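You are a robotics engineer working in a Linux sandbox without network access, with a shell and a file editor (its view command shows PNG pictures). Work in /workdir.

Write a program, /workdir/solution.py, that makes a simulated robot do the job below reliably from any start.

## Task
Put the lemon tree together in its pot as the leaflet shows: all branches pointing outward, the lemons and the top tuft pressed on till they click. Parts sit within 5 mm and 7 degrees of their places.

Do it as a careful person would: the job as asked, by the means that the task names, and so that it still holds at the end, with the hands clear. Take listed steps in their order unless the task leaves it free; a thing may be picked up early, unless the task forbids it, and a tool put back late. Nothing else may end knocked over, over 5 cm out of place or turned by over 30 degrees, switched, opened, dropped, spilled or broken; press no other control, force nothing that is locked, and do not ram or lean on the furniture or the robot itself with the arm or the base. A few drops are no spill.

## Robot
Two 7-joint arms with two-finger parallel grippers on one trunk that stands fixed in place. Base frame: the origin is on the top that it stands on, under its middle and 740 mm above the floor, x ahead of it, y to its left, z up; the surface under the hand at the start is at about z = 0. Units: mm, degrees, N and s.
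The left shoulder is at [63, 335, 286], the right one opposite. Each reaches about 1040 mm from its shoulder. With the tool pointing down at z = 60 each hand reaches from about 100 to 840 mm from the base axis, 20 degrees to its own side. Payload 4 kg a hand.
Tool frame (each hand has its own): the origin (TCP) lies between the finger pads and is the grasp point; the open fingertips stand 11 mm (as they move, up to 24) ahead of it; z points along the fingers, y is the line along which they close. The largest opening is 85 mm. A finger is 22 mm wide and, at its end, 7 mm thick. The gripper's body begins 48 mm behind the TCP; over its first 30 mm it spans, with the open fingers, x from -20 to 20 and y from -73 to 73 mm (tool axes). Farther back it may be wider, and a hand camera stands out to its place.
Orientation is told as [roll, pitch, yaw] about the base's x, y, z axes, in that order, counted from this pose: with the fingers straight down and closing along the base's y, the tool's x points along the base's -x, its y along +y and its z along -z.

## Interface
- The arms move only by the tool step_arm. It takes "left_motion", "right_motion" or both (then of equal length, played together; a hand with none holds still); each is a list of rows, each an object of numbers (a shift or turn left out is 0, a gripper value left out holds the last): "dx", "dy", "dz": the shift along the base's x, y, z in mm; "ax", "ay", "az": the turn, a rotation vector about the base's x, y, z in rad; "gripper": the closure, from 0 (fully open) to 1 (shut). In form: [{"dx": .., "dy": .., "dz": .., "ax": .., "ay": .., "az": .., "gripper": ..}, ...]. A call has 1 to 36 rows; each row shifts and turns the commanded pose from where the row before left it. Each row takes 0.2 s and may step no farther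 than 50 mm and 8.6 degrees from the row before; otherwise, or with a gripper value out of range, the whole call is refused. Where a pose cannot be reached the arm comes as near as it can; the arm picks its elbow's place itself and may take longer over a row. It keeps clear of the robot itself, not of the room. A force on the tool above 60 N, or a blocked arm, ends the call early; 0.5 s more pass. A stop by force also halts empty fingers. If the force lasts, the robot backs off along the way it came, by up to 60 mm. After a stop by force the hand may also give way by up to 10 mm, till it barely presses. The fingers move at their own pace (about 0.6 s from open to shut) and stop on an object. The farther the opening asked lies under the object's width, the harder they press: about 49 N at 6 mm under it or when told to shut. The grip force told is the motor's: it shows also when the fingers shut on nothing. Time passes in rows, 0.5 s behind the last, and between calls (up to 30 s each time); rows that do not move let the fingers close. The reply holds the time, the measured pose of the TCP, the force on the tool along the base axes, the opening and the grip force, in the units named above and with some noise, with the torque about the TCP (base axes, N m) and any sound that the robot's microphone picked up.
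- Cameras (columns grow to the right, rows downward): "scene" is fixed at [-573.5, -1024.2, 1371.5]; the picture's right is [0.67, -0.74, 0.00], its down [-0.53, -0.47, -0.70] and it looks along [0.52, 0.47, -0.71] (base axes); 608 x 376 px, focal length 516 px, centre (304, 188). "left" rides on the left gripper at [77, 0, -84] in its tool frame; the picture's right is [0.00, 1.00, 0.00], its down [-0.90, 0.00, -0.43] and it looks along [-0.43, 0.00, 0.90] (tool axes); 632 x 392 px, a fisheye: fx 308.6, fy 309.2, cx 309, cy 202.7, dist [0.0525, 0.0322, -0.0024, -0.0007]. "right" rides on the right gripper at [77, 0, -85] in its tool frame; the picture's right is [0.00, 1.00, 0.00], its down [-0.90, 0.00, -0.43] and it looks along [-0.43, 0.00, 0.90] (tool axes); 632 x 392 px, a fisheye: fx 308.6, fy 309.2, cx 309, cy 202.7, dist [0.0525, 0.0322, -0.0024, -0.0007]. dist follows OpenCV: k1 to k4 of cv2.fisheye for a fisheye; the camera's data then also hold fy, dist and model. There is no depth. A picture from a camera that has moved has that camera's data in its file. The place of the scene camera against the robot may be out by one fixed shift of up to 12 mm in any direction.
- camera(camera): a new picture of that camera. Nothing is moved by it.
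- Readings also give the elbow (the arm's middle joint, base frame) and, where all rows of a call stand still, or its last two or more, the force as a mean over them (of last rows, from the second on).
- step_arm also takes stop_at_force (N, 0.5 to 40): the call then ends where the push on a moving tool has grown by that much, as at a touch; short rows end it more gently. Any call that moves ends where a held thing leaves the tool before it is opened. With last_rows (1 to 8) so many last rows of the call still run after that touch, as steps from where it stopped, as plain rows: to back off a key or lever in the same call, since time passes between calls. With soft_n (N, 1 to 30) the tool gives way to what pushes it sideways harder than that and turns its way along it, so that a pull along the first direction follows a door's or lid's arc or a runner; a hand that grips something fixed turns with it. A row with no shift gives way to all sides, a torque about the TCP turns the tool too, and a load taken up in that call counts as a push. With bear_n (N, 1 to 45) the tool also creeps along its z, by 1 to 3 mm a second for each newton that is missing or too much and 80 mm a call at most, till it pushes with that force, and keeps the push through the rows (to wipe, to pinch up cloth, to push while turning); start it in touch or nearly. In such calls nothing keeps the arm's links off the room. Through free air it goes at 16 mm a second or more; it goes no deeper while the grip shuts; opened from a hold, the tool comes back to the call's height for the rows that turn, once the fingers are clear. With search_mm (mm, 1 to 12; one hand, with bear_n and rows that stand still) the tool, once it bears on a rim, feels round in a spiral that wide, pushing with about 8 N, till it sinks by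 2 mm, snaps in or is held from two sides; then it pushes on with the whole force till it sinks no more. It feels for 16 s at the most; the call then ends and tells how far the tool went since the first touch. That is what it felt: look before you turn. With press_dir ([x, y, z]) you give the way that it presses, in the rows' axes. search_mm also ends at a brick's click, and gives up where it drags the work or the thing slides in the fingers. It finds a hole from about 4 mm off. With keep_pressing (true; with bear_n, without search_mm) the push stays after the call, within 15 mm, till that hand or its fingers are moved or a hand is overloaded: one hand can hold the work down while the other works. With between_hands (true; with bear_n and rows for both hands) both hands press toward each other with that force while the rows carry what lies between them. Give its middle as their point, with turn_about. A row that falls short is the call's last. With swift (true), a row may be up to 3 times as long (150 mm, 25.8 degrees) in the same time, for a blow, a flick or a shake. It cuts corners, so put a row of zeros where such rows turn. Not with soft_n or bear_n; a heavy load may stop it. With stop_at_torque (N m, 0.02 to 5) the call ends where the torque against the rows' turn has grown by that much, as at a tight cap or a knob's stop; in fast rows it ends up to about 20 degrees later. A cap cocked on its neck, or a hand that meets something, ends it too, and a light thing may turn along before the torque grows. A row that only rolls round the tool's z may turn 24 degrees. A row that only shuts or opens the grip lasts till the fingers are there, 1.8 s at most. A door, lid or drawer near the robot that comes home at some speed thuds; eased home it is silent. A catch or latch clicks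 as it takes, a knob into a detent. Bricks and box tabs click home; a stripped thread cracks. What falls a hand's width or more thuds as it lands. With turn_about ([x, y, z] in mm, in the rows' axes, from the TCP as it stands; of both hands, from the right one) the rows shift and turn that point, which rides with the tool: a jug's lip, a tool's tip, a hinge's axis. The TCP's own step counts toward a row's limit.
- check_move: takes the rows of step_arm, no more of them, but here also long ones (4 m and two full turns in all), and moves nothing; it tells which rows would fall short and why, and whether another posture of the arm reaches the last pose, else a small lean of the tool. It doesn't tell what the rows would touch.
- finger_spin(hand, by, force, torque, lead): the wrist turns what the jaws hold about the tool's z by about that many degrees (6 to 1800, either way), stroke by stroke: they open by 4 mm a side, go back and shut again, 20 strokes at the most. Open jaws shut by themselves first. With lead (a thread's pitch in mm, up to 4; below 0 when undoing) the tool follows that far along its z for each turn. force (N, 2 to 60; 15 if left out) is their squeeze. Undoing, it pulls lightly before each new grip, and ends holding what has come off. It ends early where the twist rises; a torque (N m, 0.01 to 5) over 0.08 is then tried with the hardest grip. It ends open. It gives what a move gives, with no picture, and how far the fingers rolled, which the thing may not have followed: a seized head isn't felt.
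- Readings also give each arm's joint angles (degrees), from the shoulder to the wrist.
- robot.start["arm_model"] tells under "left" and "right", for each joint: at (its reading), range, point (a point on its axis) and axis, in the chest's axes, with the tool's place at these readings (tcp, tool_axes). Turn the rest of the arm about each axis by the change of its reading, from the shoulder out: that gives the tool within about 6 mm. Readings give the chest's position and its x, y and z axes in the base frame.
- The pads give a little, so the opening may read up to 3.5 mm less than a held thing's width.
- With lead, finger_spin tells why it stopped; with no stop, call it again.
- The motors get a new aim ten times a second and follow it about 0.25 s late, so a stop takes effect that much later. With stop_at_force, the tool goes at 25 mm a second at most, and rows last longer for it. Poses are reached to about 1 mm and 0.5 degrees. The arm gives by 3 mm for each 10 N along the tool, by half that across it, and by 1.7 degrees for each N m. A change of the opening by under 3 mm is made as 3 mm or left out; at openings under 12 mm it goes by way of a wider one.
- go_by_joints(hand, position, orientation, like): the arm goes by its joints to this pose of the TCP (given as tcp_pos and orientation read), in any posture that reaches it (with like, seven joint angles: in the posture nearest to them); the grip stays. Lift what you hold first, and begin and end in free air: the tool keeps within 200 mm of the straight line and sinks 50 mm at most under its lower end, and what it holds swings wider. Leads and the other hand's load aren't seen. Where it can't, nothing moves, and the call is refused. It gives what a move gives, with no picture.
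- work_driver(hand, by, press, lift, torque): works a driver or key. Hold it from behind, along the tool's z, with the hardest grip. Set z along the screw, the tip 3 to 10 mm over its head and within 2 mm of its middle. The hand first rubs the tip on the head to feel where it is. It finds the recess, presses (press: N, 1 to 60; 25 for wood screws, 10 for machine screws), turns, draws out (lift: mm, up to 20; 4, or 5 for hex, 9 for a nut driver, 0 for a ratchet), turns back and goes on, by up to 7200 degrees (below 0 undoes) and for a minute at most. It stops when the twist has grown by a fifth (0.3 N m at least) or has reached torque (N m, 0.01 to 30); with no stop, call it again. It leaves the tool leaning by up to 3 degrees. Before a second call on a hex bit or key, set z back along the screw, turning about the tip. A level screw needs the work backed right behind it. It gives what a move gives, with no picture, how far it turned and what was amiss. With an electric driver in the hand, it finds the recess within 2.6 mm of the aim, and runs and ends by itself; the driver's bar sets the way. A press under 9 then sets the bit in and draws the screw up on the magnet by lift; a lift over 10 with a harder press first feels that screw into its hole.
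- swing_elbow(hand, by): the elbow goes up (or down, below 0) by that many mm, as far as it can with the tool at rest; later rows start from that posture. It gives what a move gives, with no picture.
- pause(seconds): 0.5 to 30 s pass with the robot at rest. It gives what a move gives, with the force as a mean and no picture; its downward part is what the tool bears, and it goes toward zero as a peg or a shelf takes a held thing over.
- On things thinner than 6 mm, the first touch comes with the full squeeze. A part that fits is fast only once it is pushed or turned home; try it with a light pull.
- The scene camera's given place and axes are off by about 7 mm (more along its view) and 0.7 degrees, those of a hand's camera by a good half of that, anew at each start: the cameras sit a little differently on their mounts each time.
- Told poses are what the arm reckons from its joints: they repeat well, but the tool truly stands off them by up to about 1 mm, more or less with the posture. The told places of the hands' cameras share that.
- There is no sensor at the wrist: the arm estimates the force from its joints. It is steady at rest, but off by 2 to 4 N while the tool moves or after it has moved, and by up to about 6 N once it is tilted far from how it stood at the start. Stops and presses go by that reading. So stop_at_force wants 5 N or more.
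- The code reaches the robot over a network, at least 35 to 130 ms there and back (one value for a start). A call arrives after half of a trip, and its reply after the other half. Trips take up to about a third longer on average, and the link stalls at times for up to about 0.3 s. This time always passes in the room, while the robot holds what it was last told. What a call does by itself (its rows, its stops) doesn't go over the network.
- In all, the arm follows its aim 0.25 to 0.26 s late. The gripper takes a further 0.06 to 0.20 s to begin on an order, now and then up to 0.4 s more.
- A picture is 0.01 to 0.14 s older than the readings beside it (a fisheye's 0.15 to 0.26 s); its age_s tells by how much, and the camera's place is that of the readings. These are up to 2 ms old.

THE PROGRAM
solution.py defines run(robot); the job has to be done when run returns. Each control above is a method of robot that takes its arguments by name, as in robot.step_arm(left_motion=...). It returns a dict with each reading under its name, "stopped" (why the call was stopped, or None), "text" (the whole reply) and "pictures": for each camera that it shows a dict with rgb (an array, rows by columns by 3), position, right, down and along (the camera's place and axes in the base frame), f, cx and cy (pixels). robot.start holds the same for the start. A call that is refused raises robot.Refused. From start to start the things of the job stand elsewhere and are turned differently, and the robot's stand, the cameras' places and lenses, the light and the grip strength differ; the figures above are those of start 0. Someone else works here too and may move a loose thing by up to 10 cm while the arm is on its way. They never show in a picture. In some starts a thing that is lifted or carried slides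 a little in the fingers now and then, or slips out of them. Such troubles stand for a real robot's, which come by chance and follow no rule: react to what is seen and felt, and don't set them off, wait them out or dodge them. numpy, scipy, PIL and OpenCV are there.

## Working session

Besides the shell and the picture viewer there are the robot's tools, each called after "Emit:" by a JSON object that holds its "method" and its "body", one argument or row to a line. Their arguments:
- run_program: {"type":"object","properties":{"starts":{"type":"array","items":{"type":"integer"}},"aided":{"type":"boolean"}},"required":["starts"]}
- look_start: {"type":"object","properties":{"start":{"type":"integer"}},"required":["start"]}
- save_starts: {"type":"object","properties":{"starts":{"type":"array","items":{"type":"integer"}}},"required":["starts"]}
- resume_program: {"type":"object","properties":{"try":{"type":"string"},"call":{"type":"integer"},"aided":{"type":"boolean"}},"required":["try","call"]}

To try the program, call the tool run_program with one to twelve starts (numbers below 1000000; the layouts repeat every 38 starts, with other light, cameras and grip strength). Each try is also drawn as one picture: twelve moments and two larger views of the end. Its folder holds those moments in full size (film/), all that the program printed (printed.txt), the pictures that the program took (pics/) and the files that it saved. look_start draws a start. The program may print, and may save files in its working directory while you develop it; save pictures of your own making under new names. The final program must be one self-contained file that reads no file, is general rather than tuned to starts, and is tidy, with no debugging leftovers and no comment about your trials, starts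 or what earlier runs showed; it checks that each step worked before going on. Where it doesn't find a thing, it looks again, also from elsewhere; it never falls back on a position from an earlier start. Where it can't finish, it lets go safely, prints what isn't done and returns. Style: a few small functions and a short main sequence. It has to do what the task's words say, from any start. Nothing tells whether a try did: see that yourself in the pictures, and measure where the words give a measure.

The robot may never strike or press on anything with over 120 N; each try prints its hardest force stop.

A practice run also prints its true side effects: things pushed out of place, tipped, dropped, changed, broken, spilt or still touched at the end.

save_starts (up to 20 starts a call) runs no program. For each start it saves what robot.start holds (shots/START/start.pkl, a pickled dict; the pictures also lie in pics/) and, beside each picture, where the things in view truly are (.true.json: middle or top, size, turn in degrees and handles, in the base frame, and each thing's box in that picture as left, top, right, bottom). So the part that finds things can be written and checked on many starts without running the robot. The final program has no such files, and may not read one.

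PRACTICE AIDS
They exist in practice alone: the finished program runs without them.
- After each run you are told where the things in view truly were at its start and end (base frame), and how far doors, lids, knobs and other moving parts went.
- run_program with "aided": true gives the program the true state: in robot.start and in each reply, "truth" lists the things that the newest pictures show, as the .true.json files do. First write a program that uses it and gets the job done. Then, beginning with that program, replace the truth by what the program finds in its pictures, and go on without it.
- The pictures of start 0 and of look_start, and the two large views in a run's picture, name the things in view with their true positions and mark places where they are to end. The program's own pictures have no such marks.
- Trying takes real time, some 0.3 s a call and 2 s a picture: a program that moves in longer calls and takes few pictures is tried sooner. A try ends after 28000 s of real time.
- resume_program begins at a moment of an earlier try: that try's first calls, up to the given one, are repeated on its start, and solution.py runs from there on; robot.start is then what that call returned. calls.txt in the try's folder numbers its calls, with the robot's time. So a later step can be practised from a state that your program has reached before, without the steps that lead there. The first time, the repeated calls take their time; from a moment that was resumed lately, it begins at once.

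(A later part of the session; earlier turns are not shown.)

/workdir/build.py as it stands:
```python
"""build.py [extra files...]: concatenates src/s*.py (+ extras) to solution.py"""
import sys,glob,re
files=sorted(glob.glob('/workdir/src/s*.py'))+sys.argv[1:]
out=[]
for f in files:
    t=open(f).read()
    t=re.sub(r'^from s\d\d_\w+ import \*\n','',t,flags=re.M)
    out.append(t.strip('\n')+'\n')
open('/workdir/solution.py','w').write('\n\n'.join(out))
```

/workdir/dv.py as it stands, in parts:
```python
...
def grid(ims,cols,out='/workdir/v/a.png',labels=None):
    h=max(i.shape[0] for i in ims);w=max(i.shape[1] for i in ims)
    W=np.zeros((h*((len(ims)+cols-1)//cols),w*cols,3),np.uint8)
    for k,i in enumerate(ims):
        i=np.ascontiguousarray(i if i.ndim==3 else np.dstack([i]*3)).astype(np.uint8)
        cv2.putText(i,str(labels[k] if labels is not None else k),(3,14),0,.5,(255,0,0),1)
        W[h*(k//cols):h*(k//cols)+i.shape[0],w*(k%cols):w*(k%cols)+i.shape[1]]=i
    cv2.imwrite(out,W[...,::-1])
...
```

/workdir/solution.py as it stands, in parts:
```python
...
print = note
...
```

```bash
cd /workdir && python3 build.py && cp solution.py tmp/solution_033.py && rm -rf tmp/src_033 && cp -r src tmp/src_033 && wc solution.py && awk 'length>120' solution.py | wc -l; grep -nE "open\(|pickle|truth|DEV|note\(|import " solution.py; python3 - <<'EOF'
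import ast,re,collections
src=open('solution.py').read(); t=ast.parse(src)
words=collections.Counter(re.findall(r'\w+',src))
names=[n.name for n in ast.walk(t) if isinstance(n,(ast.FunctionDef,ast.ClassDef))]+[x.id for n in t.body if isinstance(n,ast.Assign) for tt in n.targets for x in ast.walk(tt) if isinstance(x,ast.Name)]
print('unused',[n for n in names if words[n]<2])
top=[n.name for n in t.body if isinstance(n,(ast.FunctionDef,ast.ClassDef))]
print('dups',[n for n,c in collections.Counter(top).items() if c>1])
EOF
grep -nE "#" solution.py | grep -v -- "-----" | cut -c1-150; head -22 solution.py
```

```text
  2397  14263 116640 solution.py
0
1:import collections
2:import contextlib
3:import functools
4:import itertools
6:import cv2
7:import numpy as np
8:from scipy import ndimage
9:from scipy.spatial import cKDTree
10:from scipy.spatial.transform import Rotation
unused []
dups []
26:# Pictures that show too little can also leave a computation without data.
405:        # An edge in front of the shape's own colour does not show.
601:# The corner of the room, in the leaflet's frame.
660:# An empty hand at any opening: the open one and the room that its fingers sweep.
734:# Farther from the walls than this, the arms keep high, over whatever may stand beside the table.
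788:        # The less room is asked for, the closer the checks follow each other.
1028:# Log odds, as quadratic forms in a pixel's hue and brightness beside the table's.
1029:COLOUR_MODEL = [[0.3, 7.2, -1.3, -3.5, 3.2, -3.4, 1.1, 1.0, -3.0, -2.3],      # bark
1030:                [1.1, -5.3, -0.5, -2.3, 2.4, -1.1, 0.8, 2.4, 0.5, -0.2],      # leaf
1031:                [-0.9, -2.3, 1.5, 4.0, 1.1, -0.2, -1.0, 2.3, 0.6, -0.2],      # peel
1032:                [0.0, 4.2, 4.6, 2.5, -9.9, 8.4, 4.1, -0.6, -0.8, 0.7],        # rack wood
1033:                [-4.4, -2.3, 7.2, -2.6, -6.6, -5.8, -2.3, -0.2, -2.4, -3.1],  # moss
1034:                [6.4, -2.4, -2.6, 1.6, -5.2, 1.1, -0.4, 2.6, 1.4, 2.9],       # white, grey and black
1035:                [-1.7, 7.8, -4.8, 0.1, 9.3, -2.1, -4.5, -6.6, 3.3, 0.8],      # red floor boards
1036:                [-0.8, -7.0, -4.1, 0.3, 5.7, 3.1, 2.2, -1.0, 0.3, 1.3]]       # teal paint
1062:    # A lemon's shiny rim is as pale as wood.
1434:# Where a part may be held: middle, axis, width and cost.
1442:# The square pegs serve as holds while a part passes from hand to hand.
1449:# What takes a part, the part's frames there, and how deep it goes in.
1476:        # A peg or a curved stem that is gripped askew rolls flat between the pads.
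1604:        # A sprig that is squeezed edgewise has its peg bent askew.
1958:# One step of a press, in the owner's frame; a branch gives way outward and down as it is pressed.
2075:        # The other arm would be shut in under this one, where it cannot watch.
import collections
import contextlib
import functools
import itertools

import cv2
import numpy as np
from scipy import ndimage
from scipy.spatial import cKDTree
from scipy.spatial.transform import Rotation

HANDS = ("left", "right")
SIDES = {"left": 1, "right": -1}
X, Y, Z = np.eye(3)
DOWN = np.diag([-1.0, 1.0, -1.0])


class Setback(Exception):
    """A step did not work; it may be tried again."""


class NoWay(Setback):
```

Emit:
{"method": "run_program", "body": {
  "starts": [180,181,182,183,184,185,186,187,188,189,190,191]
}}

```text
start 180: the program ran to its end; ended at 2187 s after 1116 calls; force stops 0; side effects: none; picture: runs/033_start180/film.png
truly, at the start (base frame, mm): painted pot middle [427.0, 116.0, 40.0], turned 86.0 degrees; thick trunk middle [492.0, -19.0, 17.0], turned -101.0 degrees; thin trunk middle [605.0, -157.0, 21.0], turned -178.0 degrees; long branch middle [176.0, 582.0, 20.0], turned -30.0 degrees; blossom sprig middle [239.0, 96.0, 20.0], turned 40.0 degrees; long branch middle [315.0, 508.0, 37.0], turned 88.0 degrees; blossom sprig middle [173.0, -271.0, 20.0], turned -101.0 degrees; long branch middle [401.0, 505.0, 37.0], turned 88.0 degrees; blossom sprig middle [152.0, -37.0, 20.0], turned 50.0 degrees; long branch middle [438.0, 245.0, 20.0], turned -178.0 degrees; blossom sprig middle [598.0, 21.0, 20.0], turned -31.0 degrees; imitation lemon middle [224.0, 358.0, 61.0], turned -92.0 degrees; imitation lemon middle [310.0, 355.0, 61.0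], turned -92.0 degrees; imitation lemon middle [396.0, 352.0, 61.0], turned -92.0 degrees; imitation lemon middle [482.0, 350.0, 61.0], turned -92.0 degrees; leaf tuft middle [490.0, -95.0, 72.0], turned -90.0 degrees
truly, at the end (base frame, mm): painted pot middle [427.0, 116.0, 40.0], turned 86.0 degrees; thick trunk middle [428.0, 116.0, 96.0], turned 176.0 degrees; thin trunk middle [428.0, 116.0, 198.0], turned -4.0 degrees; long branch middle [503.0, 111.0, 159.0], turned -4.0 degrees; blossom sprig middle [472.0, 156.0, 235.0], turned 41.0 degrees; long branch middle [432.0, 192.0, 159.0], turned 86.0 degrees; blossom sprig middle [467.0, 72.0, 235.0], turned -49.0 degrees; long branch middle [423.0, 41.0, 159.0], turned -94.0 degrees; blossom sprig middle [388.0, 161.0, 235.0], turned 131.0 degrees; long branch middle [352.0, 121.0, 159.0], turned 176.0 degrees; blossom sprig middle [383.0, 77.0, 235.0], turned -139.0 degrees; imitation lemon middle [433.0, 204.0, 205.0], turned -139.0 degrees; imitation lemon middle [422.0, 28.0, 205.0], turned 64.0 degrees; imitation lemon middle [515.0, 111.0, 205.0], turned -43.0 degrees; imitation lemon middle [339.0, 122.0, 205.0], turned -142.0 degrees; leaf tuft middle [430.0, 112.0, 292.0], turned 118.0 degrees
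Trying again: the thick trunk slipped out.
The tree is put together.

start 181: the program ran to its end; ended at 2245 s after 1099 calls; force stops 0; side effects: none; picture: runs/033_start181/film.png
truly, at the start (base frame, mm): painted pot middle [380.0, -192.0, 40.0], turned -173.0 degrees; thick trunk middle [350.0, -682.0, 17.0], turned 65.0 degrees; thin trunk middle [532.0, -221.0, 21.0], turned 158.0 degrees; long branch middle [140.0, 149.0, 20.0], turned 79.0 degrees; blossom sprig middle [64.0, -572.0, 20.0], turned 107.0 degrees; long branch middle [181.0, -144.0, 20.0], turned -68.0 degrees; blossom sprig middle [254.0, -347.0, 20.0], turned 22.0 degrees; long branch middle [312.0, 244.0, 20.0], turned 143.0 degrees; blossom sprig middle [416.0, -332.0, 20.0], turned 168.0 degrees; long branch middle [512.0, 156.0, 37.0], turned 91.0 degrees; blossom sprig middle [544.0, -698.0, 20.0], turned 149.0 degrees; imitation lemon middle [256.0, 1.0, 61.0], turned -89.0 degrees; imitation lemon middle [342.0, 2.0, 61.0], turned -89.0 degrees; imitation lemon middle [428.0, 3.0, 61.0], turned -89.0 degrees; imitation lemon middle [514.0, 4.0, 61.0], turned -89.0 degrees; leaf tuft middle [583.0, -451.0, 72.0], turned -87.0 degrees
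truly, at the end (base frame, mm): painted pot middle [380.0, -192.0, 40.0], turned -173.0 degrees; thick trunk middle [380.0, -193.0, 96.0], turned 7.0 degrees; thin trunk middle [380.0, -193.0, 198.0], turned -173.0 degrees; long branch middle [389.0, -268.0, 159.0], turned -83.0 degrees; blossom sprig middle [343.0, -240.0, 235.0], turned -128.0 degrees; long branch middle [305.0, -202.0, 159.0], turned -173.0 degrees; blossom sprig middle [333.0, -156.0, 235.0], turned 142.0 degrees; long branch middle [370.0, -118.0, 159.0], turned 97.0 degrees; blossom sprig middle [416.0, -146.0, 235.0], turned 52.0 degrees; long branch middle [455.0, -183.0, 159.0], turned 7.0 degrees; blossom sprig middle [427.0, -229.0, 235.0], turned -38.0 degrees; imitation lemon middle [467.0, -181.0, 205.0], turned -135.0 degrees; imitation lemon middle [391.0, -280.0, 205.0], turned 160.0 degrees; imitation lemon middle [292.0, -204.0, 205.0], turned 77.0 degrees; imitation lemon middle [368.0, -105.0, 205.0], turned -59.0 degrees; leaf tuft middle [384.0, -195.0, 292.0], turned 155.0 degrees
Trying again: the sprig has slid in the fingers.
The tree is put together.

start 182: the program ran to its end; ended at 1869 s after 1024 calls; force stops 0; side effects: none; picture: runs/033_start182/film.png
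truly, at the start (base frame, mm): painted pot middle [484.0, 222.0, 40.0], turned -88.0 degrees; thick trunk middle [539.0, 89.0, 17.0], turned -177.0 degrees; thin trunk middle [676.0, -159.0, 21.0], turned 120.0 degrees; long branch middle [177.0, 65.0, 20.0], turned -155.0 degrees; blossom sprig middle [123.0, -150.0, 20.0], turned -11.0 degrees; long branch middle [211.0, 230.0, 20.0], turned 177.0 degrees; blossom sprig middle [239.0, -273.0, 20.0], turned -110.0 degrees; long branch middle [321.0, 573.0, 20.0], turned 120.0 degrees; blossom sprig middle [339.0, 61.0, 20.0], turned -8.0 degrees; long branch middle [509.0, 543.0, 37.0], turned 90.0 degrees; blossom sprig middle [709.0, -257.0, 20.0], turned 169.0 degrees; imitation lemon middle [251.0, 390.0, 61.0], turned -90.0 degrees; imitation lemon middle [337.0, 390.0, 61.0], turned -90.0 degrees; imitation lemon middle [423.0, 390.0, 61.0], turned -90.0 degrees; imitation lemon middle [509.0, 390.0, 61.0], turned -90.0 degrees; leaf tuft middle [577.0, -46.0, 72.0], turned -82.0 degrees
truly, at the end (base frame, mm): painted pot middle [484.0, 222.0, 40.0], turned -88.0 degrees; thick trunk middle [484.0, 222.0, 96.0], turned -178.0 degrees; thin trunk middle [484.0, 222.0, 198.0], turned -178.0 degrees; long branch middle [560.0, 225.0, 159.0], turned 2.0 degrees; blossom sprig middle [441.0, 263.0, 235.0], turned 137.0 degrees; long branch middle [487.0, 147.0, 159.0], turned -88.0 degrees; blossom sprig middle [528.0, 181.0, 235.0], turned -43.0 degrees; long branch middle [482.0, 298.0, 159.0], turned 92.0 degrees; blossom sprig middle [444.0, 179.0, 235.0], turned -133.0 degrees; long branch middle [409.0, 220.0, 159.0], turned -178.0 degrees; blossom sprig middle [525.0, 266.0, 235.0], turned 47.0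 degrees; imitation lemon middle [572.0, 225.0, 205.0], turned -153.0 degrees; imitation lemon middle [481.0, 311.0, 205.0], turned -162.0 degrees; imitation lemon middle [396.0, 219.0, 205.0], turned -169.0 degrees; imitation lemon middle [487.0, 134.0, 205.0], turned -162.0 degrees; leaf tuft middle [482.0, 218.0, 292.0], turned 63.0 degrees
The tree is put together.

start 183: the program ran to its end; ended at 1923 s after 1075 calls; force stops 0; side effects: none; picture: runs/033_start183/film.png
truly, at the start (base frame, mm): painted pot middle [214.0, 175.0, 40.0], turned 8.0 degrees; thick trunk middle [485.0, 199.0, 17.0], turned -113.0 degrees; thin trunk middle [414.0, 100.0, 21.0], turned 12.0 degrees; long branch middle [189.0, 585.0, 20.0], turned 143.0 degrees; blossom sprig middle [166.0, -246.0, 20.0], turned 97.0 degrees; long branch middle [334.0, 534.0, 37.0], turned 91.0 degrees; blossom sprig middle [140.0, 18.0, 20.0], turned 160.0 degrees; long branch middle [420.0, 536.0, 37.0], turned 91.0 degrees; blossom sprig middle [306.0, -275.0, 20.0], turned 167.0 degrees; long branch middle [506.0, 538.0, 37.0], turned 91.0 degrees; blossom sprig middle [671.0, -181.0, 20.0], turned -40.0 degrees; imitation lemon middle [251.0, 380.0, 61.0], turned -89.0 degrees; imitation lemon middle [337.0, 382.0, 61.0], turned -89.0 degrees; imitation lemon middle [423.0, 383.0, 61.0], turned -89.0 degrees; imitation lemon middle [509.0, 385.0, 61.0], turned -89.0 degrees; leaf tuft middle [508.0, -34.0, 72.0], turned -92.0 degrees
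truly, at the end (base frame, mm): painted pot middle [214.0, 175.0, 40.0], turned 8.0 degrees; thick trunk middle [214.0, 175.0, 96.0], turned 98.0 degrees; thin trunk middle [214.0, 175.0, 198.0], turned 98.0 degrees; long branch middle [224.0, 100.0, 159.0], turned -82.0 degrees; blossom sprig middle [250.0, 223.0, 235.0], turned 53.0 degrees; long branch middle [289.0, 185.0, 159.0], turned 8.0 degrees; blossom sprig middle [261.0, 139.0, 235.0], turned -37.0 degrees; long branch middle [139.0, 165.0, 159.0], turned -172.0 degrees; blossom sprig middle [178.0, 128.0, 235.0], turned -127.0 degrees; long branch middle [204.0, 250.0, 159.0], turned 98.0 degrees; blossom sprig middle [166.0, 211.0, 235.0], turned 143.0 degrees; imitation lemon middle [127.0, 163.0, 205.0], turned 32.0 degrees; imitation lemon middle [202.0, 263.0, 205.0], turned 35.0 degrees; imitation lemon middle [301.0, 187.0, 205.0], turned -152.0 degrees; imitation lemon middle [226.0, 88.0, 205.0], turned -144.0 degrees; leaf tuft middle [217.0, 171.0, 292.0], turned 129.0 degrees
The tree is put together.

start 184: the program ran to its end; ended at 2045 s after 1097 calls; force stops 0; side effects: none; picture: runs/033_start184/film.png
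truly, at the start (base frame, mm): painted pot middle [436.0, 187.0, 40.0], turned 87.0 degrees; thick trunk middle [192.0, 146.0, 17.0], turned 31.0 degrees; thin trunk middle [558.0, 51.0, 21.0], turned -173.0 degrees; long branch middle [227.0, 269.0, 20.0], turned -7.0 degrees; blossom sprig middle [374.0, 67.0, 27.0], turned -26.0 degrees; long branch middle [250.0, 624.0, 20.0], turned 14.0 degrees; blossom sprig middle [118.0, 12.0, 20.0], turned -92.0 degrees; long branch middle [420.0, 537.0, 37.0], turned 89.0 degrees; blossom sprig middle [446.0, -274.0, 20.0], turned 100.0 degrees; long branch middle [506.0, 535.0, 37.0], turned 89.0 degrees; blossom sprig middle [668.0, -94.0, 20.0], turned 108.0 degrees; imitation lemon middle [245.0, 388.0, 61.0], turned -91.0 degrees; imitation lemon middle [331.0, 386.0, 61.0], turned -91.0 degrees; imitation lemon middle [417.0, 385.0, 61.0], turned -91.0 degrees; imitation lemon middle [503.0, 383.0, 61.0], turned -91.0 degrees; leaf tuft middle [492.0, -32.0, 72.0], turned -86.0 degrees
truly, at the end (base frame, mm): painted pot middle [436.0, 187.0, 40.0], turned 87.0 degrees; thick trunk middle [435.0, 187.0, 96.0], turned -3.0 degrees; thin trunk middle [435.0, 187.0, 198.0], turned -3.0 degrees; long branch middle [360.0, 191.0, 159.0], turned 177.0 degrees; blossom sprig middle [475.0, 143.0, 235.0], turned -48.0 degrees; long branch middle [511.0, 183.0, 159.0], turned -3.0 degrees; blossom sprig middle [395.0, 231.0, 235.0], turned 132.0 degrees; long branch middle [439.0, 262.0, 159.0], turned 87.0 degrees; blossom sprig middle [391.0, 147.0, 235.0], turned -138.0 degrees; long branch middle [432.0, 111.0, 159.0], turned -93.0 degrees; blossom sprig middle [479.0, 227.0, 235.0], turned 42.0 degrees; imitation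 lemon middle [524.0, 182.0, 205.0], turned 150.0 degrees; imitation lemon middle [440.0, 275.0, 205.0], turned 161.0 degrees; imitation lemon middle [431.0, 99.0, 205.0], turned -78.0 degrees; imitation lemon middle [347.0, 191.0, 205.0], turned 4.0 degrees; leaf tuft middle [440.0, 187.0, 292.0], turned 177.0 degrees
Trying again: the lemon did not go in.
Trying again: the hands have no room on the thin trunk.
The tree is put together.

start 185: the program ran to its end; ended at 1888 s after 1045 calls; force stops 0; side effects: none; picture: runs/033_start185/film.png
truly, at the start (base frame, mm): painted pot middle [374.0, 129.0, 40.0], turned -36.0 degrees; thick trunk middle [266.0, -19.0, 17.0], turned 93.0 degrees; thin trunk middle [162.0, -228.0, 21.0], turned 83.0 degrees; long branch middle [209.0, 488.0, 37.0], turned 89.0 degrees; blossom sprig middle [154.0, 158.0, 20.0], turned -174.0 degrees; long branch middle [573.0, 101.0, 20.0], turned -12.0 degrees; blossom sprig middle [289.0, -277.0, 20.0], turned -77.0 degrees; long branch middle [381.0, 484.0, 37.0], turned 89.0 degrees; blossom sprig middle [423.0, -239.0, 45.0], turned -90.0 degrees; long branch middle [467.0, 482.0, 37.0], turned 89.0 degrees; blossom sprig middle [609.0, -225.0, 20.0], turned 62.0 degrees; imitation lemon middle [206.0, 335.0, 61.0], turned -91.0 degrees; imitation lemon middle [292.0, 333.0, 61.0], turned -91.0 degrees; imitation lemon middle [378.0, 332.0, 61.0], turned -91.0 degrees; imitation lemon middle [464.0, 330.0, 61.0], turned -91.0 degrees; leaf tuft middle [490.0, -95.0, 72.0], turned -90.0 degrees
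truly, at the end (base frame, mm): painted pot middle [374.0, 129.0, 40.0], turned -36.0 degrees; thick trunk middle [374.0, 128.0, 96.0], turned -36.0 degrees; thin trunk middle [374.0, 129.0, 198.0], turned -36.0 degrees; long branch middle [436.0, 84.0, 159.0], turned -36.0 degrees; blossom sprig middle [315.0, 119.0, 235.0], turned -171.0 degrees; long branch middle [330.0, 67.0, 159.0], turned -126.0 degrees; blossom sprig middle [365.0, 187.0, 235.0], turned 99.0 degrees; long branch middle [419.0, 190.0, 159.0], turned 54.0 degrees; blossom sprig middle [383.0, 70.0, 235.0], turned -81.0 degrees; long branch middle [313.0, 173.0, 159.0], turned 144.0 degrees; blossom sprig middle [433.0, 138.0, 235.0], turned 9.0 degrees; imitation lemon middle [426.0, 200.0, 205.0], turned -33.0 degrees; imitation lemon middle [303.0, 180.0, 205.0], turned -127.0 degrees; imitation lemon middle [446.0, 77.0, 205.0], turned -118.0 degrees; imitation lemon middle [323.0, 57.0, 205.0], turned 83.0 degrees; leaf tuft middle [375.0, 134.0, 292.0], turned -96.0 degrees
The tree is put together.

start 186: the program ran to its end; ended at 1948 s after 1057 calls; force stops 0; side effects: none; picture: runs/033_start186/film.png
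truly, at the start (base frame, mm): painted pot middle [414.0, 92.0, 40.0], turned -9.0 degrees; thick trunk middle [181.0, -369.0, 17.0], turned -175.0 degrees; thin trunk middle [701.0, -150.0, 20.0], turned -176.0 degrees; long branch middle [259.0, 126.0, 20.0], turned -79.0 degrees; blossom sprig middle [215.0, -41.0, 27.0], turned 33.0 degrees; long branch middle [219.0, 509.0, 20.0], turned -178.0 degrees; blossom sprig middle [305.0, -400.0, 20.0], turned 89.0 degrees; long branch middle [400.0, 423.0, 37.0], turned 92.0 degrees; blossom sprig middle [639.0, -306.0, 20.0], turned 14.0 degrees; long branch middle [486.0, 426.0, 37.0], turned 92.0 degrees; blossom sprig middle [681.0, -28.0, 20.0], turned -53.0 degrees; imitation lemon middle [234.0, 265.0, 61.0], turned -88.0 degrees; imitation lemon middle [320.0, 268.0, 61.0], turned -88.0 degrees; imitation lemon middle [406.0, 271.0, 61.0], turned -88.0 degrees; imitation lemon middle [492.0, 274.0, 61.0], turned -88.0 degrees; leaf tuft middle [488.0, -147.0, 72.0], turned -90.0 degrees
truly, at the end (base frame, mm): painted pot middle [414.0, 92.0, 40.0], turned -9.0 degrees; thick trunk middle [414.0, 92.0, 96.0], turned 81.0 degrees; thin trunk middle [414.0, 92.0, 198.0], turned -9.0 degrees; long branch middle [489.0, 80.0, 159.0], turned -9.0 degrees; blossom sprig middle [462.0, 127.0, 235.0], turned 36.0 degrees; long branch middle [403.0, 17.0, 159.0], turned -99.0 degrees; blossom sprig middle [379.0, 140.0, 235.0], turned 126.0 degrees; long branch middle [426.0, 167.0, 159.0], turned 81.0 degrees; blossom sprig middle [450.0, 44.0, 235.0], turned -54.0 degrees; long branch middle [340.0, 104.0, 159.0], turned 171.0 degrees; blossom sprig middle [367.0, 57.0, 235.0], turned -144.0 degrees; imitation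 lemon middle [428.0, 179.0, 205.0], turned -22.0 degrees; imitation lemon middle [502.0, 78.0, 205.0], turned -115.0 degrees; imitation lemon middle [327.0, 106.0, 205.0], turned -109.0 degrees; imitation lemon middle [401.0, 5.0, 205.0], turned -167.0 degrees; leaf tuft middle [416.0, 87.0, 292.0], turned 112.0 degrees
The tree is put together.

start 187: the program ran to its end; ended at 1988 s after 1071 calls; force stops 0; side effects: none; picture: runs/033_start187/film.png
truly, at the start (base frame, mm): painted pot middle [451.0, 173.0, 40.0], turned -179.0 degrees; thick trunk middle [180.0, 122.0, 17.0], turned 35.0 degrees; thin trunk middle [511.0, -202.0, 21.0], turned -101.0 degrees; long branch middle [278.0, 256.0, 20.0], turned 90.0 degrees; blossom sprig middle [81.0, -161.0, 20.0], turned -74.0 degrees; long branch middle [101.0, 584.0, 20.0], turned 97.0 degrees; blossom sprig middle [108.0, 165.0, 20.0], turned 136.0 degrees; long branch middle [374.0, 579.0, 37.0], turned 91.0 degrees; blossom sprig middle [216.0, -290.0, 20.0], turned 108.0 degrees; long branch middle [469.0, 617.0, 20.0], turned -90.0 degrees; blossom sprig middle [429.0, -210.0, 20.0], turned -96.0 degrees; imitation lemon middle [204.0, 424.0, 61.0], turned -89.0 degrees; imitation lemon middle [290.0, 425.0, 61.0], turned -89.0 degrees; imitation lemon middle [376.0, 426.0, 61.0], turned -89.0 degrees; imitation lemon middle [462.0, 427.0, 61.0], turned -89.0 degrees; leaf tuft middle [466.0, -7.0, 72.0], turned -85.0 degrees
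truly, at the end (base frame, mm): painted pot middle [451.0, 173.0, 40.0], turned -179.0 degrees; thick trunk middle [451.0, 174.0, 96.0], turned 1.0 degrees; thin trunk middle [451.0, 174.0, 198.0], turned 1.0 degrees; long branch middle [449.0, 249.0, 159.0], turned 91.0 degrees; blossom sprig middle [494.0, 132.0, 235.0], turned -44.0 degrees; long branch middle [527.0, 175.0, 159.0], turned 1.0 degrees; blossom sprig middle [408.0, 215.0, 235.0], turned 136.0 degrees; long branch middle [376.0, 172.0, 159.0], turned -179.0 degrees; blossom sprig middle [492.0, 217.0, 235.0], turned 46.0 degrees; long branch middle [453.0, 98.0, 159.0], turned -89.0 degrees; blossom sprig middle [410.0, 131.0, 235.0], turned -134.0 degrees; imitation lemon middle [539.0, 176.0, 205.0], turned 149.0 degrees; imitation lemon middle [449.0, 262.0, 205.0], turned 141.0 degrees; imitation lemon middle [363.0, 172.0, 205.0], turned -174.0 degrees; imitation lemon middle [453.0, 85.0, 205.0], turned 46.0 degrees; leaf tuft middle [456.0, 174.0, 292.0], turned -178.0 degrees
The tree is put together.

start 188: the program ran to its end; ended at 1885 s after 1045 calls; force stops 0; side effects: none; picture: runs/033_start188/film.png
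truly, at the start (base frame, mm): painted pot middle [460.0, 124.0, 40.0], turned -12.0 degrees; thick trunk middle [240.0, -40.0, 17.0], turned 160.0 degrees; thin trunk middle [600.0, -54.0, 21.0], turned 179.0 degrees; long branch middle [258.0, 545.0, 20.0], turned -143.0 degrees; blossom sprig middle [146.0, -219.0, 20.0], turned 10.0 degrees; long branch middle [270.0, 140.0, 20.0], turned -74.0 degrees; blossom sprig middle [294.0, -408.0, 20.0], turned -149.0 degrees; long branch middle [423.0, 443.0, 37.0], turned 90.0 degrees; blossom sprig middle [381.0, -22.0, 20.0], turned -106.0 degrees; long branch middle [509.0, 443.0, 37.0], turned 90.0 degrees; blossom sprig middle [422.0, -417.0, 20.0], turned 69.0 degrees; imitation lemon middle [251.0, 290.0, 61.0], turned -90.0 degrees; imitation lemon middle [337.0, 290.0, 61.0], turned -90.0 degrees; imitation lemon middle [423.0, 290.0, 61.0], turned -90.0 degrees; imitation lemon middle [509.0, 290.0, 61.0], turned -90.0 degrees; leaf tuft middle [525.0, -146.0, 72.0], turned -89.0 degrees
truly, at the end (base frame, mm): painted pot middle [460.0, 124.0, 40.0], turned -12.0 degrees; thick trunk middle [460.0, 124.0, 96.0], turned 168.0 degrees; thin trunk middle [460.0, 124.0, 198.0], turned 168.0 degrees; long branch middle [386.0, 140.0, 159.0], turned 168.0 degrees; blossom sprig middle [428.0, 174.0, 235.0], turned 123.0 degrees; long branch middle [445.0, 50.0, 159.0], turned -102.0 degrees; blossom sprig middle [510.0, 157.0, 235.0], turned 33.0 degrees; long branch middle [475.0, 198.0, 159.0], turned 78.0 degrees; blossom sprig middle [493.0, 75.0, 235.0], turned -57.0 degrees; long branch middle [534.0, 109.0, 159.0], turned -12.0 degrees; blossom sprig middle [411.0, 92.0, 235.0], turned -147.0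 degrees; imitation lemon middle [374.0, 142.0, 205.0], turned 88.0 degrees; imitation lemon middle [442.0, 38.0, 205.0], turned 20.0 degrees; imitation lemon middle [478.0, 211.0, 205.0], turned 28.0 degrees; imitation lemon middle [546.0, 106.0, 205.0], turned 41.0 degrees; leaf tuft middle [462.0, 119.0, 292.0], turned 108.0 degrees
The tree is put together.

start 189: the program ran to its end; ended at 2055 s after 1122 calls; force stops 0; side effects: none; picture: runs/033_start189/film.png
truly, at the start (base frame, mm): painted pot middle [212.0, 289.0, 40.0], turned -96.0 degrees; thick trunk middle [559.0, -83.0, 31.0], turned 61.0 degrees; thin trunk middle [530.0, 177.0, 20.0], turned -72.0 degrees; long branch middle [77.0, 546.0, 20.0], turned 43.0 degrees; blossom sprig middle [118.0, 90.0, 20.0], turned 108.0 degrees; long branch middle [274.0, 676.0, 20.0], turned 42.0 degrees; blossom sprig middle [398.0, 147.0, 20.0], turned 112.0 degrees; long branch middle [423.0, 312.0, 20.0], turned -176.0 degrees; blossom sprig middle [319.0, -225.0, 20.0], turned 125.0 degrees; long branch middle [459.0, 593.0, 37.0], turned 90.0 degrees; blossom sprig middle [137.0, -177.0, 20.0], turned -152.0 degrees; imitation lemon middle [201.0, 440.0, 61.0], turned -90.0 degrees; imitation lemon middle [287.0, 440.0, 61.0], turned -90.0 degrees; imitation lemon middle [373.0, 440.0, 61.0], turned -90.0 degrees; imitation lemon middle [459.0, 440.0, 61.0], turned -90.0 degrees; leaf tuft middle [471.0, 19.0, 72.0], turned -90.0 degrees
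truly, at the end (base frame, mm): painted pot middle [243.0, 274.0, 40.0], turned -80.0 degrees; thick trunk middle [243.0, 274.0, 96.0], turned -170.0 degrees; thin trunk middle [243.0, 275.0, 198.0], turned -170.0 degrees; long branch middle [169.0, 261.0, 159.0], turned -170.0 degrees; blossom sprig middle [292.0, 241.0, 235.0], turned -35.0 degrees; long branch middle [317.0, 288.0, 159.0], turned 10.0 degrees; blossom sprig middle [209.0, 225.0, 235.0], turned -125.0 degrees; long branch middle [257.0, 200.0, 159.0], turned -80.0 degrees; blossom sprig middle [277.0, 324.0, 235.0], turned 55.0 degrees; long branch middle [229.0, 349.0, 159.0], turned 100.0 degrees; blossom sprig middle [194.0, 309.0, 235.0], turned 145.0 degrees; imitation lemon middle [156.0, 258.0, 205.0], turned 153.0 degrees; imitation lemon middle [227.0, 361.0, 205.0], turned -150.0 degrees; imitation lemon middle [330.0, 290.0, 205.0], turned 102.0 degrees; imitation lemon middle [259.0, 188.0, 205.0], turned -75.0 degrees; leaf tuft middle [247.0, 278.0, 292.0], turned -139.0 degrees
Trying again: no clear way for the left arm.
Trying again: the lemon has shifted.
Trying again: the sprig does not show between the fingers.
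The tree is put together.

start 190: the program ran to its end; ended at 1809 s after 1014 calls; force stops 0; side effects: none; picture: runs/033_start190/film.png
truly, at the start (base frame, mm): painted pot middle [400.0, -152.0, 40.0], turned 21.0 degrees; thick trunk middle [391.0, -509.0, 18.0], turned 107.0 degrees; thin trunk middle [583.0, -241.0, 21.0], turned 125.0 degrees; long branch middle [211.0, -142.0, 20.0], turned 180.0 degrees; blossom sprig middle [129.0, -472.0, 20.0], turned -71.0 degrees; long branch middle [282.0, 294.0, 20.0], turned 177.0 degrees; blossom sprig middle [178.0, -361.0, 25.0], turned 4.0 degrees; long branch middle [420.0, 213.0, 37.0], turned 93.0 degrees; blossom sprig middle [314.0, -543.0, 20.0], turned 94.0 degrees; long branch middle [506.0, 217.0, 37.0], turned 93.0 degrees; blossom sprig middle [632.0, -468.0, 20.0], turned 178.0 degrees; imitation lemon middle [256.0, 52.0, 61.0], turned -87.0 degrees; imitation lemon middle [342.0, 57.0, 61.0], turned -87.0 degrees; imitation lemon middle [428.0, 61.0, 61.0], turned -87.0 degrees; imitation lemon middle [514.0, 65.0, 61.0], turned -87.0 degrees; leaf tuft middle [490.0, -345.0, 72.0], turned -90.0 degrees
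truly, at the end (base frame, mm): painted pot middle [400.0, -152.0, 40.0], turned 21.0 degrees; thick trunk middle [400.0, -152.0, 96.0], turned -159.0 degrees; thin trunk middle [400.0, -152.0, 198.0], turned 21.0 degrees; long branch middle [471.0, -125.0, 159.0], turned 21.0 degrees; blossom sprig middle [346.0, -128.0, 235.0], turned 156.0 degrees; long branch middle [329.0, -179.0, 159.0], turned -159.0 degrees; blossom sprig middle [424.0, -98.0, 235.0], turned 66.0 degrees; long branch middle [373.0, -81.0, 159.0], turned 111.0 degrees; blossom sprig middle [376.0, -207.0, 235.0], turned -114.0 degrees; long branch middle [427.0, -223.0, 159.0], turned -69.0 degrees; blossom sprig middle [454.0, -176.0, 235.0], turned -24.0 degrees; imitation lemon middle [483.0, -120.0, 205.0], turned 55.0 degrees; imitation lemon middle [369.0, -69.0, 205.0], turned 86.0 degrees; imitation lemon middle [432.0, -234.0, 205.0], turned -121.0 degrees; imitation lemon middle [318.0, -183.0, 205.0], turned 143.0 degrees; leaf tuft middle [402.0, -157.0, 292.0], turned 112.0 degrees
Trying again: the tuft did not go in.
The tree is put together.

start 191: the program ran to its end; ended at 1855 s after 1021 calls; force stops 0; side effects: none; picture: runs/033_start191/film.png
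truly, at the start (base frame, mm): painted pot middle [309.0, -52.0, 40.0], turned 22.0 degrees; thick trunk middle [252.0, -566.0, 17.0], turned -115.0 degrees; thin trunk middle [193.0, -96.0, 21.0], turned -108.0 degrees; long branch middle [127.0, 186.0, 20.0], turned -124.0 degrees; blossom sprig middle [259.0, -404.0, 20.0], turned -86.0 degrees; long branch middle [337.0, 243.0, 37.0], turned 90.0 degrees; blossom sprig middle [177.0, -268.0, 20.0], turned -26.0 degrees; long branch middle [423.0, 243.0, 37.0], turned 90.0 degrees; blossom sprig middle [520.0, -429.0, 45.0], turned -95.0 degrees; long branch middle [509.0, 243.0, 37.0], turned 90.0 degrees; blossom sprig middle [437.0, -608.0, 20.0], turned -9.0 degrees; imitation lemon middle [251.0, 90.0, 61.0], turned -90.0 degrees; imitation lemon middle [337.0, 90.0, 61.0], turned -90.0 degrees; imitation lemon middle [423.0, 90.0, 61.0], turned -90.0 degrees; imitation lemon middle [509.0, 90.0, 61.0], turned -90.0 degrees; leaf tuft middle [599.0, -291.0, 72.0], turned -95.0 degrees
truly, at the end (base frame, mm): painted pot middle [309.0, -52.0, 40.0], turned 22.0 degrees; thick trunk middle [309.0, -52.0, 96.0], turned -158.0 degrees; thin trunk middle [309.0, -51.0, 198.0], turned -158.0 degrees; long branch middle [280.0, 18.0, 159.0], turned 112.0 degrees; blossom sprig middle [332.0, 3.0, 235.0], turned 67.0 degrees; long branch middle [337.0, -122.0, 159.0], turned -68.0 degrees; blossom sprig middle [286.0, -106.0, 235.0], turned -113.0 degrees; long branch middle [239.0, -80.0, 159.0], turned -158.0 degrees; blossom sprig middle [364.0, -74.0, 235.0], turned -23.0 degrees; long branch middle [379.0, -23.0, 159.0], turned 22.0 degrees; blossom sprig middle [254.0, -28.0, 235.0], turned 157.0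 degrees; imitation lemon middle [391.0, -19.0, 205.0], turned -23.0 degrees; imitation lemon middle [342.0, -133.0, 205.0], turned -126.0 degrees; imitation lemon middle [227.0, -85.0, 205.0], turned -142.0 degrees; imitation lemon middle [276.0, 30.0, 205.0], turned 113.0 degrees; leaf tuft middle [304.0, -51.0, 292.0], turned -9.0 degrees
Trying again: the branch has slid in the fingers.
Trying again: the thin trunk is not where it was.
Trying again: the pot is not where it was.
The tree is put together.
```

```bash
cd /workdir; cmp solution.py tmp/solution_033.py && echo same; cat t83.py; python3 t83.py 33; ls runs/033_start180 runs/033_start180/film; head -c 600 runs/033_start180/calls.txt
```

```text
same
"""wood seen in the early film frames (red) and in the late ones (cyan); white = both"""
import sys,glob,cv2,numpy as np
from dv import grid
def wood(f):
    h=cv2.cvtColor(cv2.GaussianBlur(cv2.imread(f),(0,0),1),cv2.COLOR_BGR2HSV)
    return (h[...,0]>12)&(h[...,0]<22)&(h[...,1]>95)&(h[...,1]<185)&(h[...,2]>70)
ims,labs=[],[]
for d in [d for r in sys.argv[1:] for d in sorted(glob.glob(f'runs/{r}_start*'))]:
    F=sorted(glob.glob(d+'/film/*.png')); a=np.any([wood(f) for f in F[:4]],0); b=np.any([wood(f) for f in F[-3:]],0)
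    im=(np.dstack([a,b,b])*255).astype(np.uint8); ims.append(cv2.resize(im,(280,173),interpolation=cv2.INTER_AREA)); labs.append(d[5:])
grid(ims,5,labels=labs)
runs/033_start180:
calls.txt
film
film.png
pics
printed.txt
solution.py

runs/033_start180/film:
00_0s.png
01_48s.png
02_113s.png
03_223s.png
04_353s.png
05_539s.png
06_741s.png
07_971s.png
08_1201s.png
09_1479s.png
10_1847s.png
11_2187s.png
1 1.1 s pause
2 1.2 s camera
3 2.3 s pause
4 2.4 s camera
5 6.6 s go_by_joints
6 7.7 s pause
7 7.8 s camera
8 10.1 s go_by_joints
9 11.2 s pause
10 11.3 s camera
11 13.5 s go_by_joints
12 14.7 s pause
13 14.8 s camera
14 16.9 s go_by_joints
15 18.0 s pause
16 18.1 s camera
17 19.5 s go_by_joints
18 20.6 s pause
19 20.8 s camera
20 23.4 s go_by_joints
21 24.5 s pause
22 24.6 s camera
23 26.5 s go_by_joints
24 27.6 s pause
25 27.7 s camera
26 29.7 s go_by_joints
27 30.8 s pause
28 30.9 s camera
29 33.9 s go_by_joints
30 35.9 s go_by_joints
31 37.0 s pause
32 37.2 s camera
33 38.8 s go_by_jointsTraceback (most recent call last):
  File "/workdir/t83.py", line 11, in <module>
    grid(ims,5,labels=labs)
    ~~~~^^^^^^^^^^^^^^^^^^^
  File "/workdir/dv.py", line 5, in grid
    h=max(i.shape[0] for i in ims);w=max(i.shape[1] for i in ims)
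ValueError: max() iterable argument is empty
```

```bash
cd /workdir && python3 t83.py 033 && cp v/a.png v/boards33.png && python3 - <<'EOF'
import cv2,glob,numpy as np
from dv import grid
ims,labs=[],[]
for d in sorted(glob.glob('runs/033_start*')):
    F=sorted(glob.glob(d+'/film/*.png'))
    for f in (F[1],F[-1]):
        ims.append(cv2.resize(cv2.imread(f)[...,::-1],(320,198),interpolation=cv2.INTER_AREA)); labs.append(d[-3:]+' '+f.split('_')[-1][:-4])
grid(ims,4,labels=labs)
EOF
```

```text
(no output)
```

View /workdir/v/boards33.png

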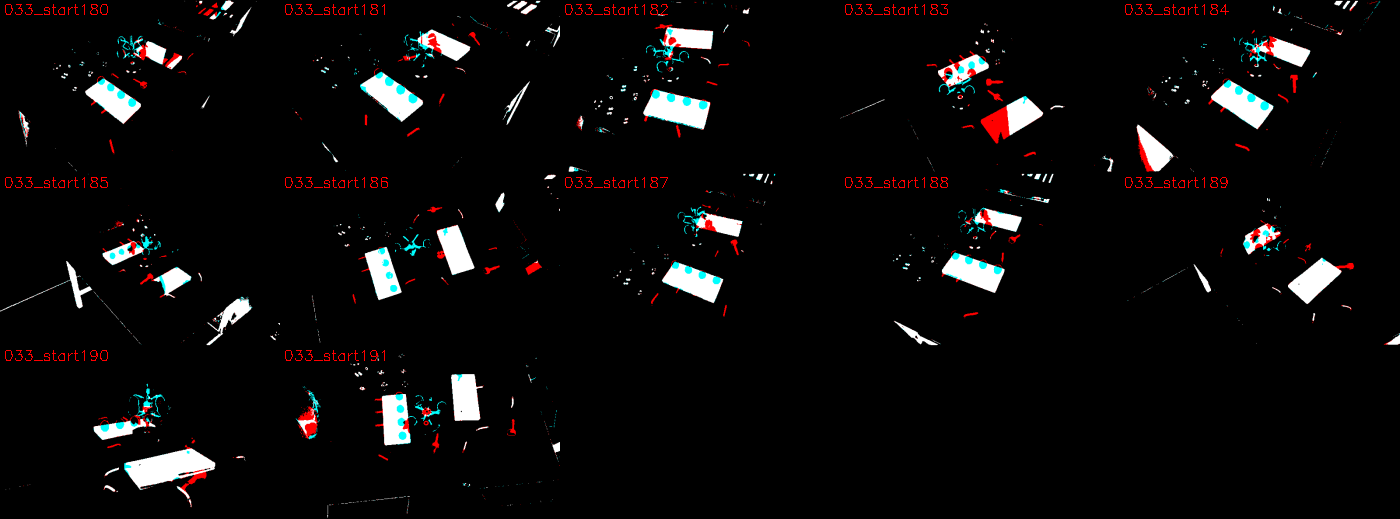

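View /workdir/v/a.png

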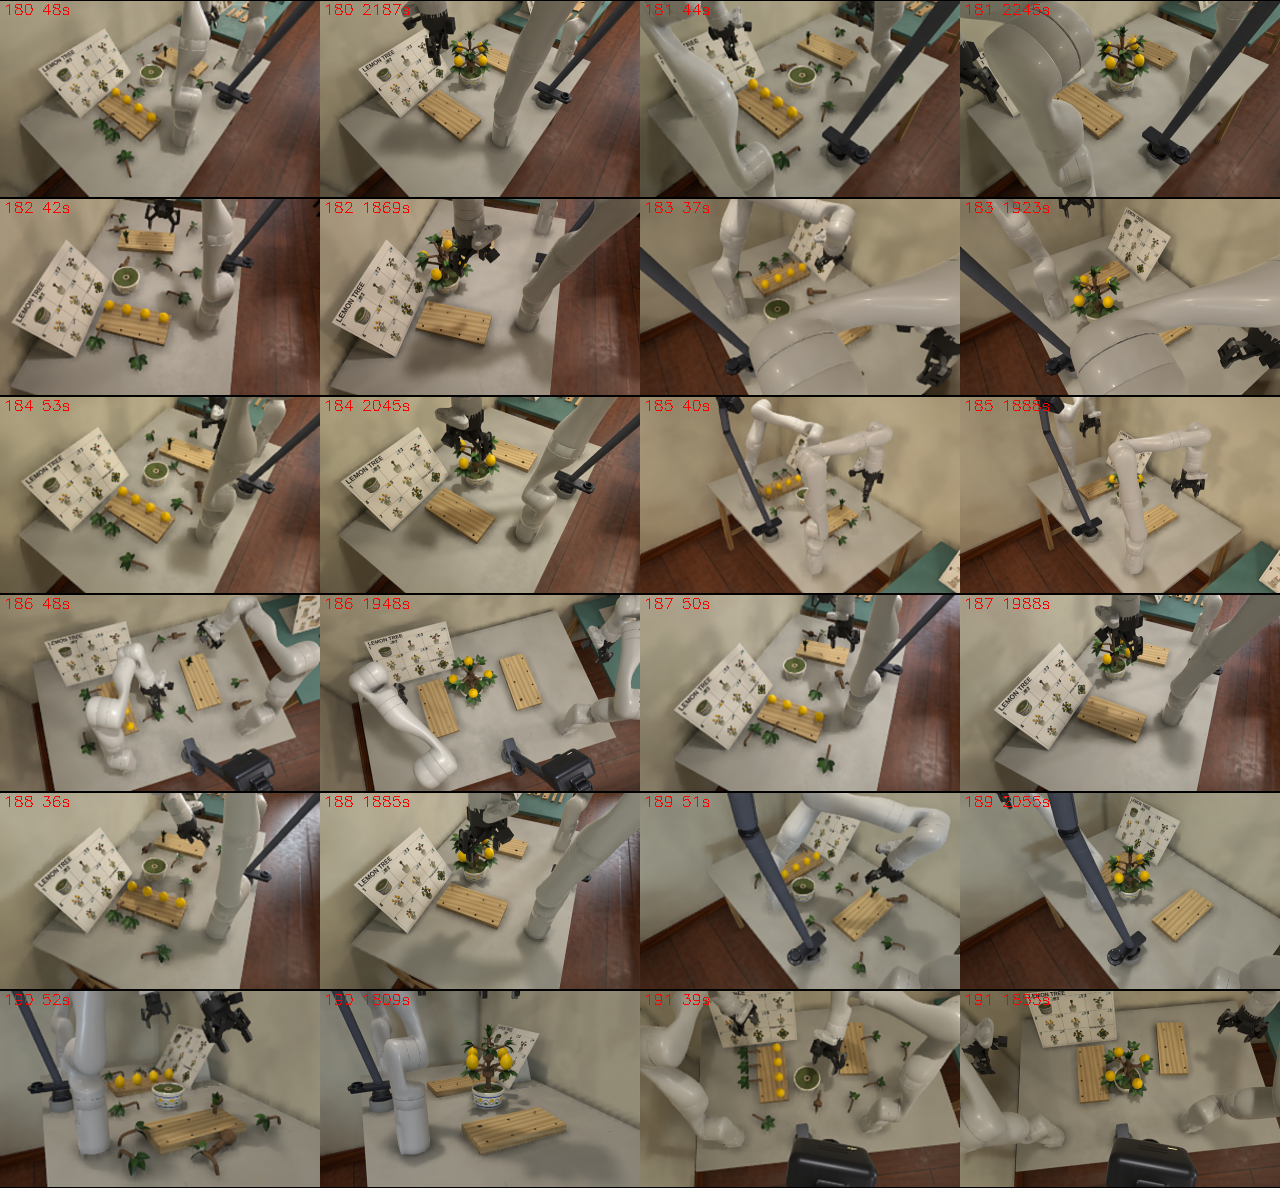

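```bash
cd /workdir && python3 - <<'EOF'
import cv2,glob,numpy as np
from dv import grid
ims,labs=[],[]
for d,idx in (('runs/033_start191',(0,3,5,6,7,8,9,10)),('runs/033_start180',(1,2,3,4))):
    F=sorted(glob.glob(d+'/film/*.png'))
    for i in idx:
        ims.append(cv2.resize(cv2.imread(F[i])[...,::-1],(400,247),interpolation=cv2.INTER_AREA)); labs.append(d[-3:]+' '+F[i].split('_')[-1][:-4])
grid(ims,4,labels=labs)
EOF
```

```text
(no output)
```

View /workdir/v/a.png

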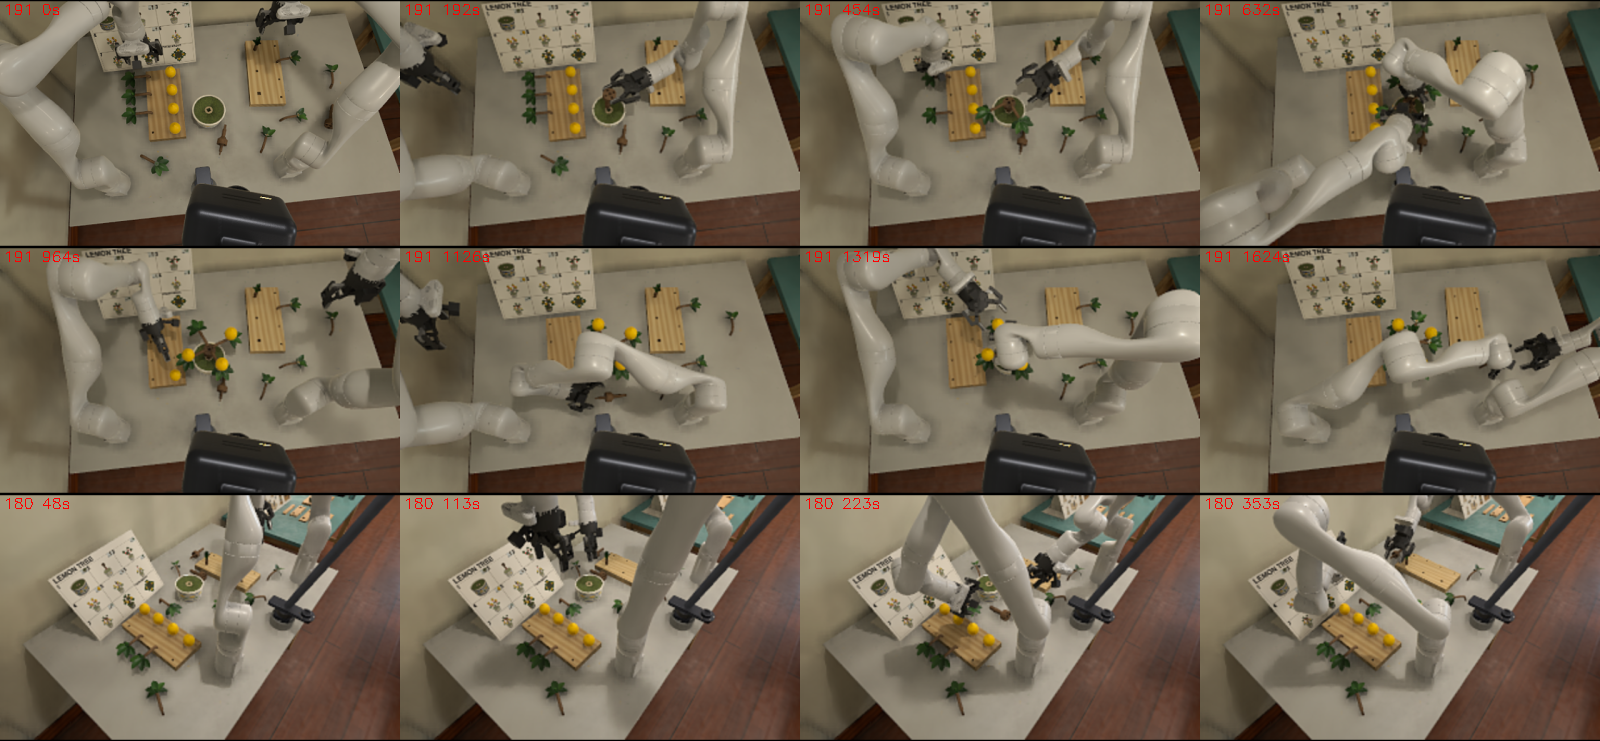

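```bash
cd /workdir && awk '$2>1030 && $2<1135' runs/033_start191/calls.txt | awk '{printf "%s:%s:%s ", $1,int($2),substr($4,1,4)}'; echo; ls runs/033_start191/pics | wc -l; ls runs/033_start191/pics | sed -n '1,4p;200,204p'; grep -c camera runs/033_start191/calls.txt; awk '$2<1030' runs/033_start191/calls.txt | grep -c camera
```

```text
594:1030:step 595:1032:step 596:1033:step 597:1034:paus 598:1034:came 599:1036:paus 600:1036:came 601:1049:go_b 602:1050:go_b 603:1056:go_b 604:1059:go_b 605:1064:go_b 606:1066:go_b 607:1068:go_b 608:1069:go_b 609:1070:paus 610:1070:came 611:1075:go_b 612:1077:go_b 613:1078:paus 614:1078:came 615:1083:step 616:1087:go_b 617:1089:go_b 618:1090:paus 619:1090:came 620:1093:go_b 621:1094:step 622:1095:paus 623:1095:came 624:1098:go_b 625:1103:go_b 626:1104:paus 627:1104:came 628:1107:go_b 629:1110:go_b 630:1113:go_b 631:1114:paus 632:1114:came 633:1121:go_b 634:1123:go_b 635:1124:go_b 636:1125:paus 637:1126:came 638:1131:go_b 639:1134:go_b 
490
000_left.json
000_left.png
000_right.json
000_right.png
332_right.png
339_right.json
339_right.png
345_left.json
345_left.png
242
144
```

```bash
cd /workdir && ls runs/033_start191/pics/*.png | xargs -n1 basename | tr '\n' ' ' | cut -c1-100; ls runs/033_start191/pics/*.png | xargs -n1 basename | sed -n '146,162p' | tr '\n' ' '; python3 - <<'EOF'
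import cv2,glob,numpy as np
from dv import grid
F=sorted(glob.glob('runs/033_start191/pics/*.png'))
F=[f for f in F if '/000_' not in f][144:153]
grid([cv2.resize(cv2.imread(f)[...,::-1],(460,285),interpolation=cv2.INTER_AREA) for f in F],3,labels=[f.split('/')[-1] for f in F])
EOF
```

```text
000_left.png 000_right.png 000_scene.png 002_left.png 004_right.png 008_left.png 011_left.png 015_le
545_right.png 551_left.png 554_left.png 556_right.png 560_left.png 566_left.png 568_right.png 583_left.png 585_right.png 592_right.png 598_left.png 605_right.png 611_right.png 617_right.png 620_left.png 623_left.png 625_right.png 
```

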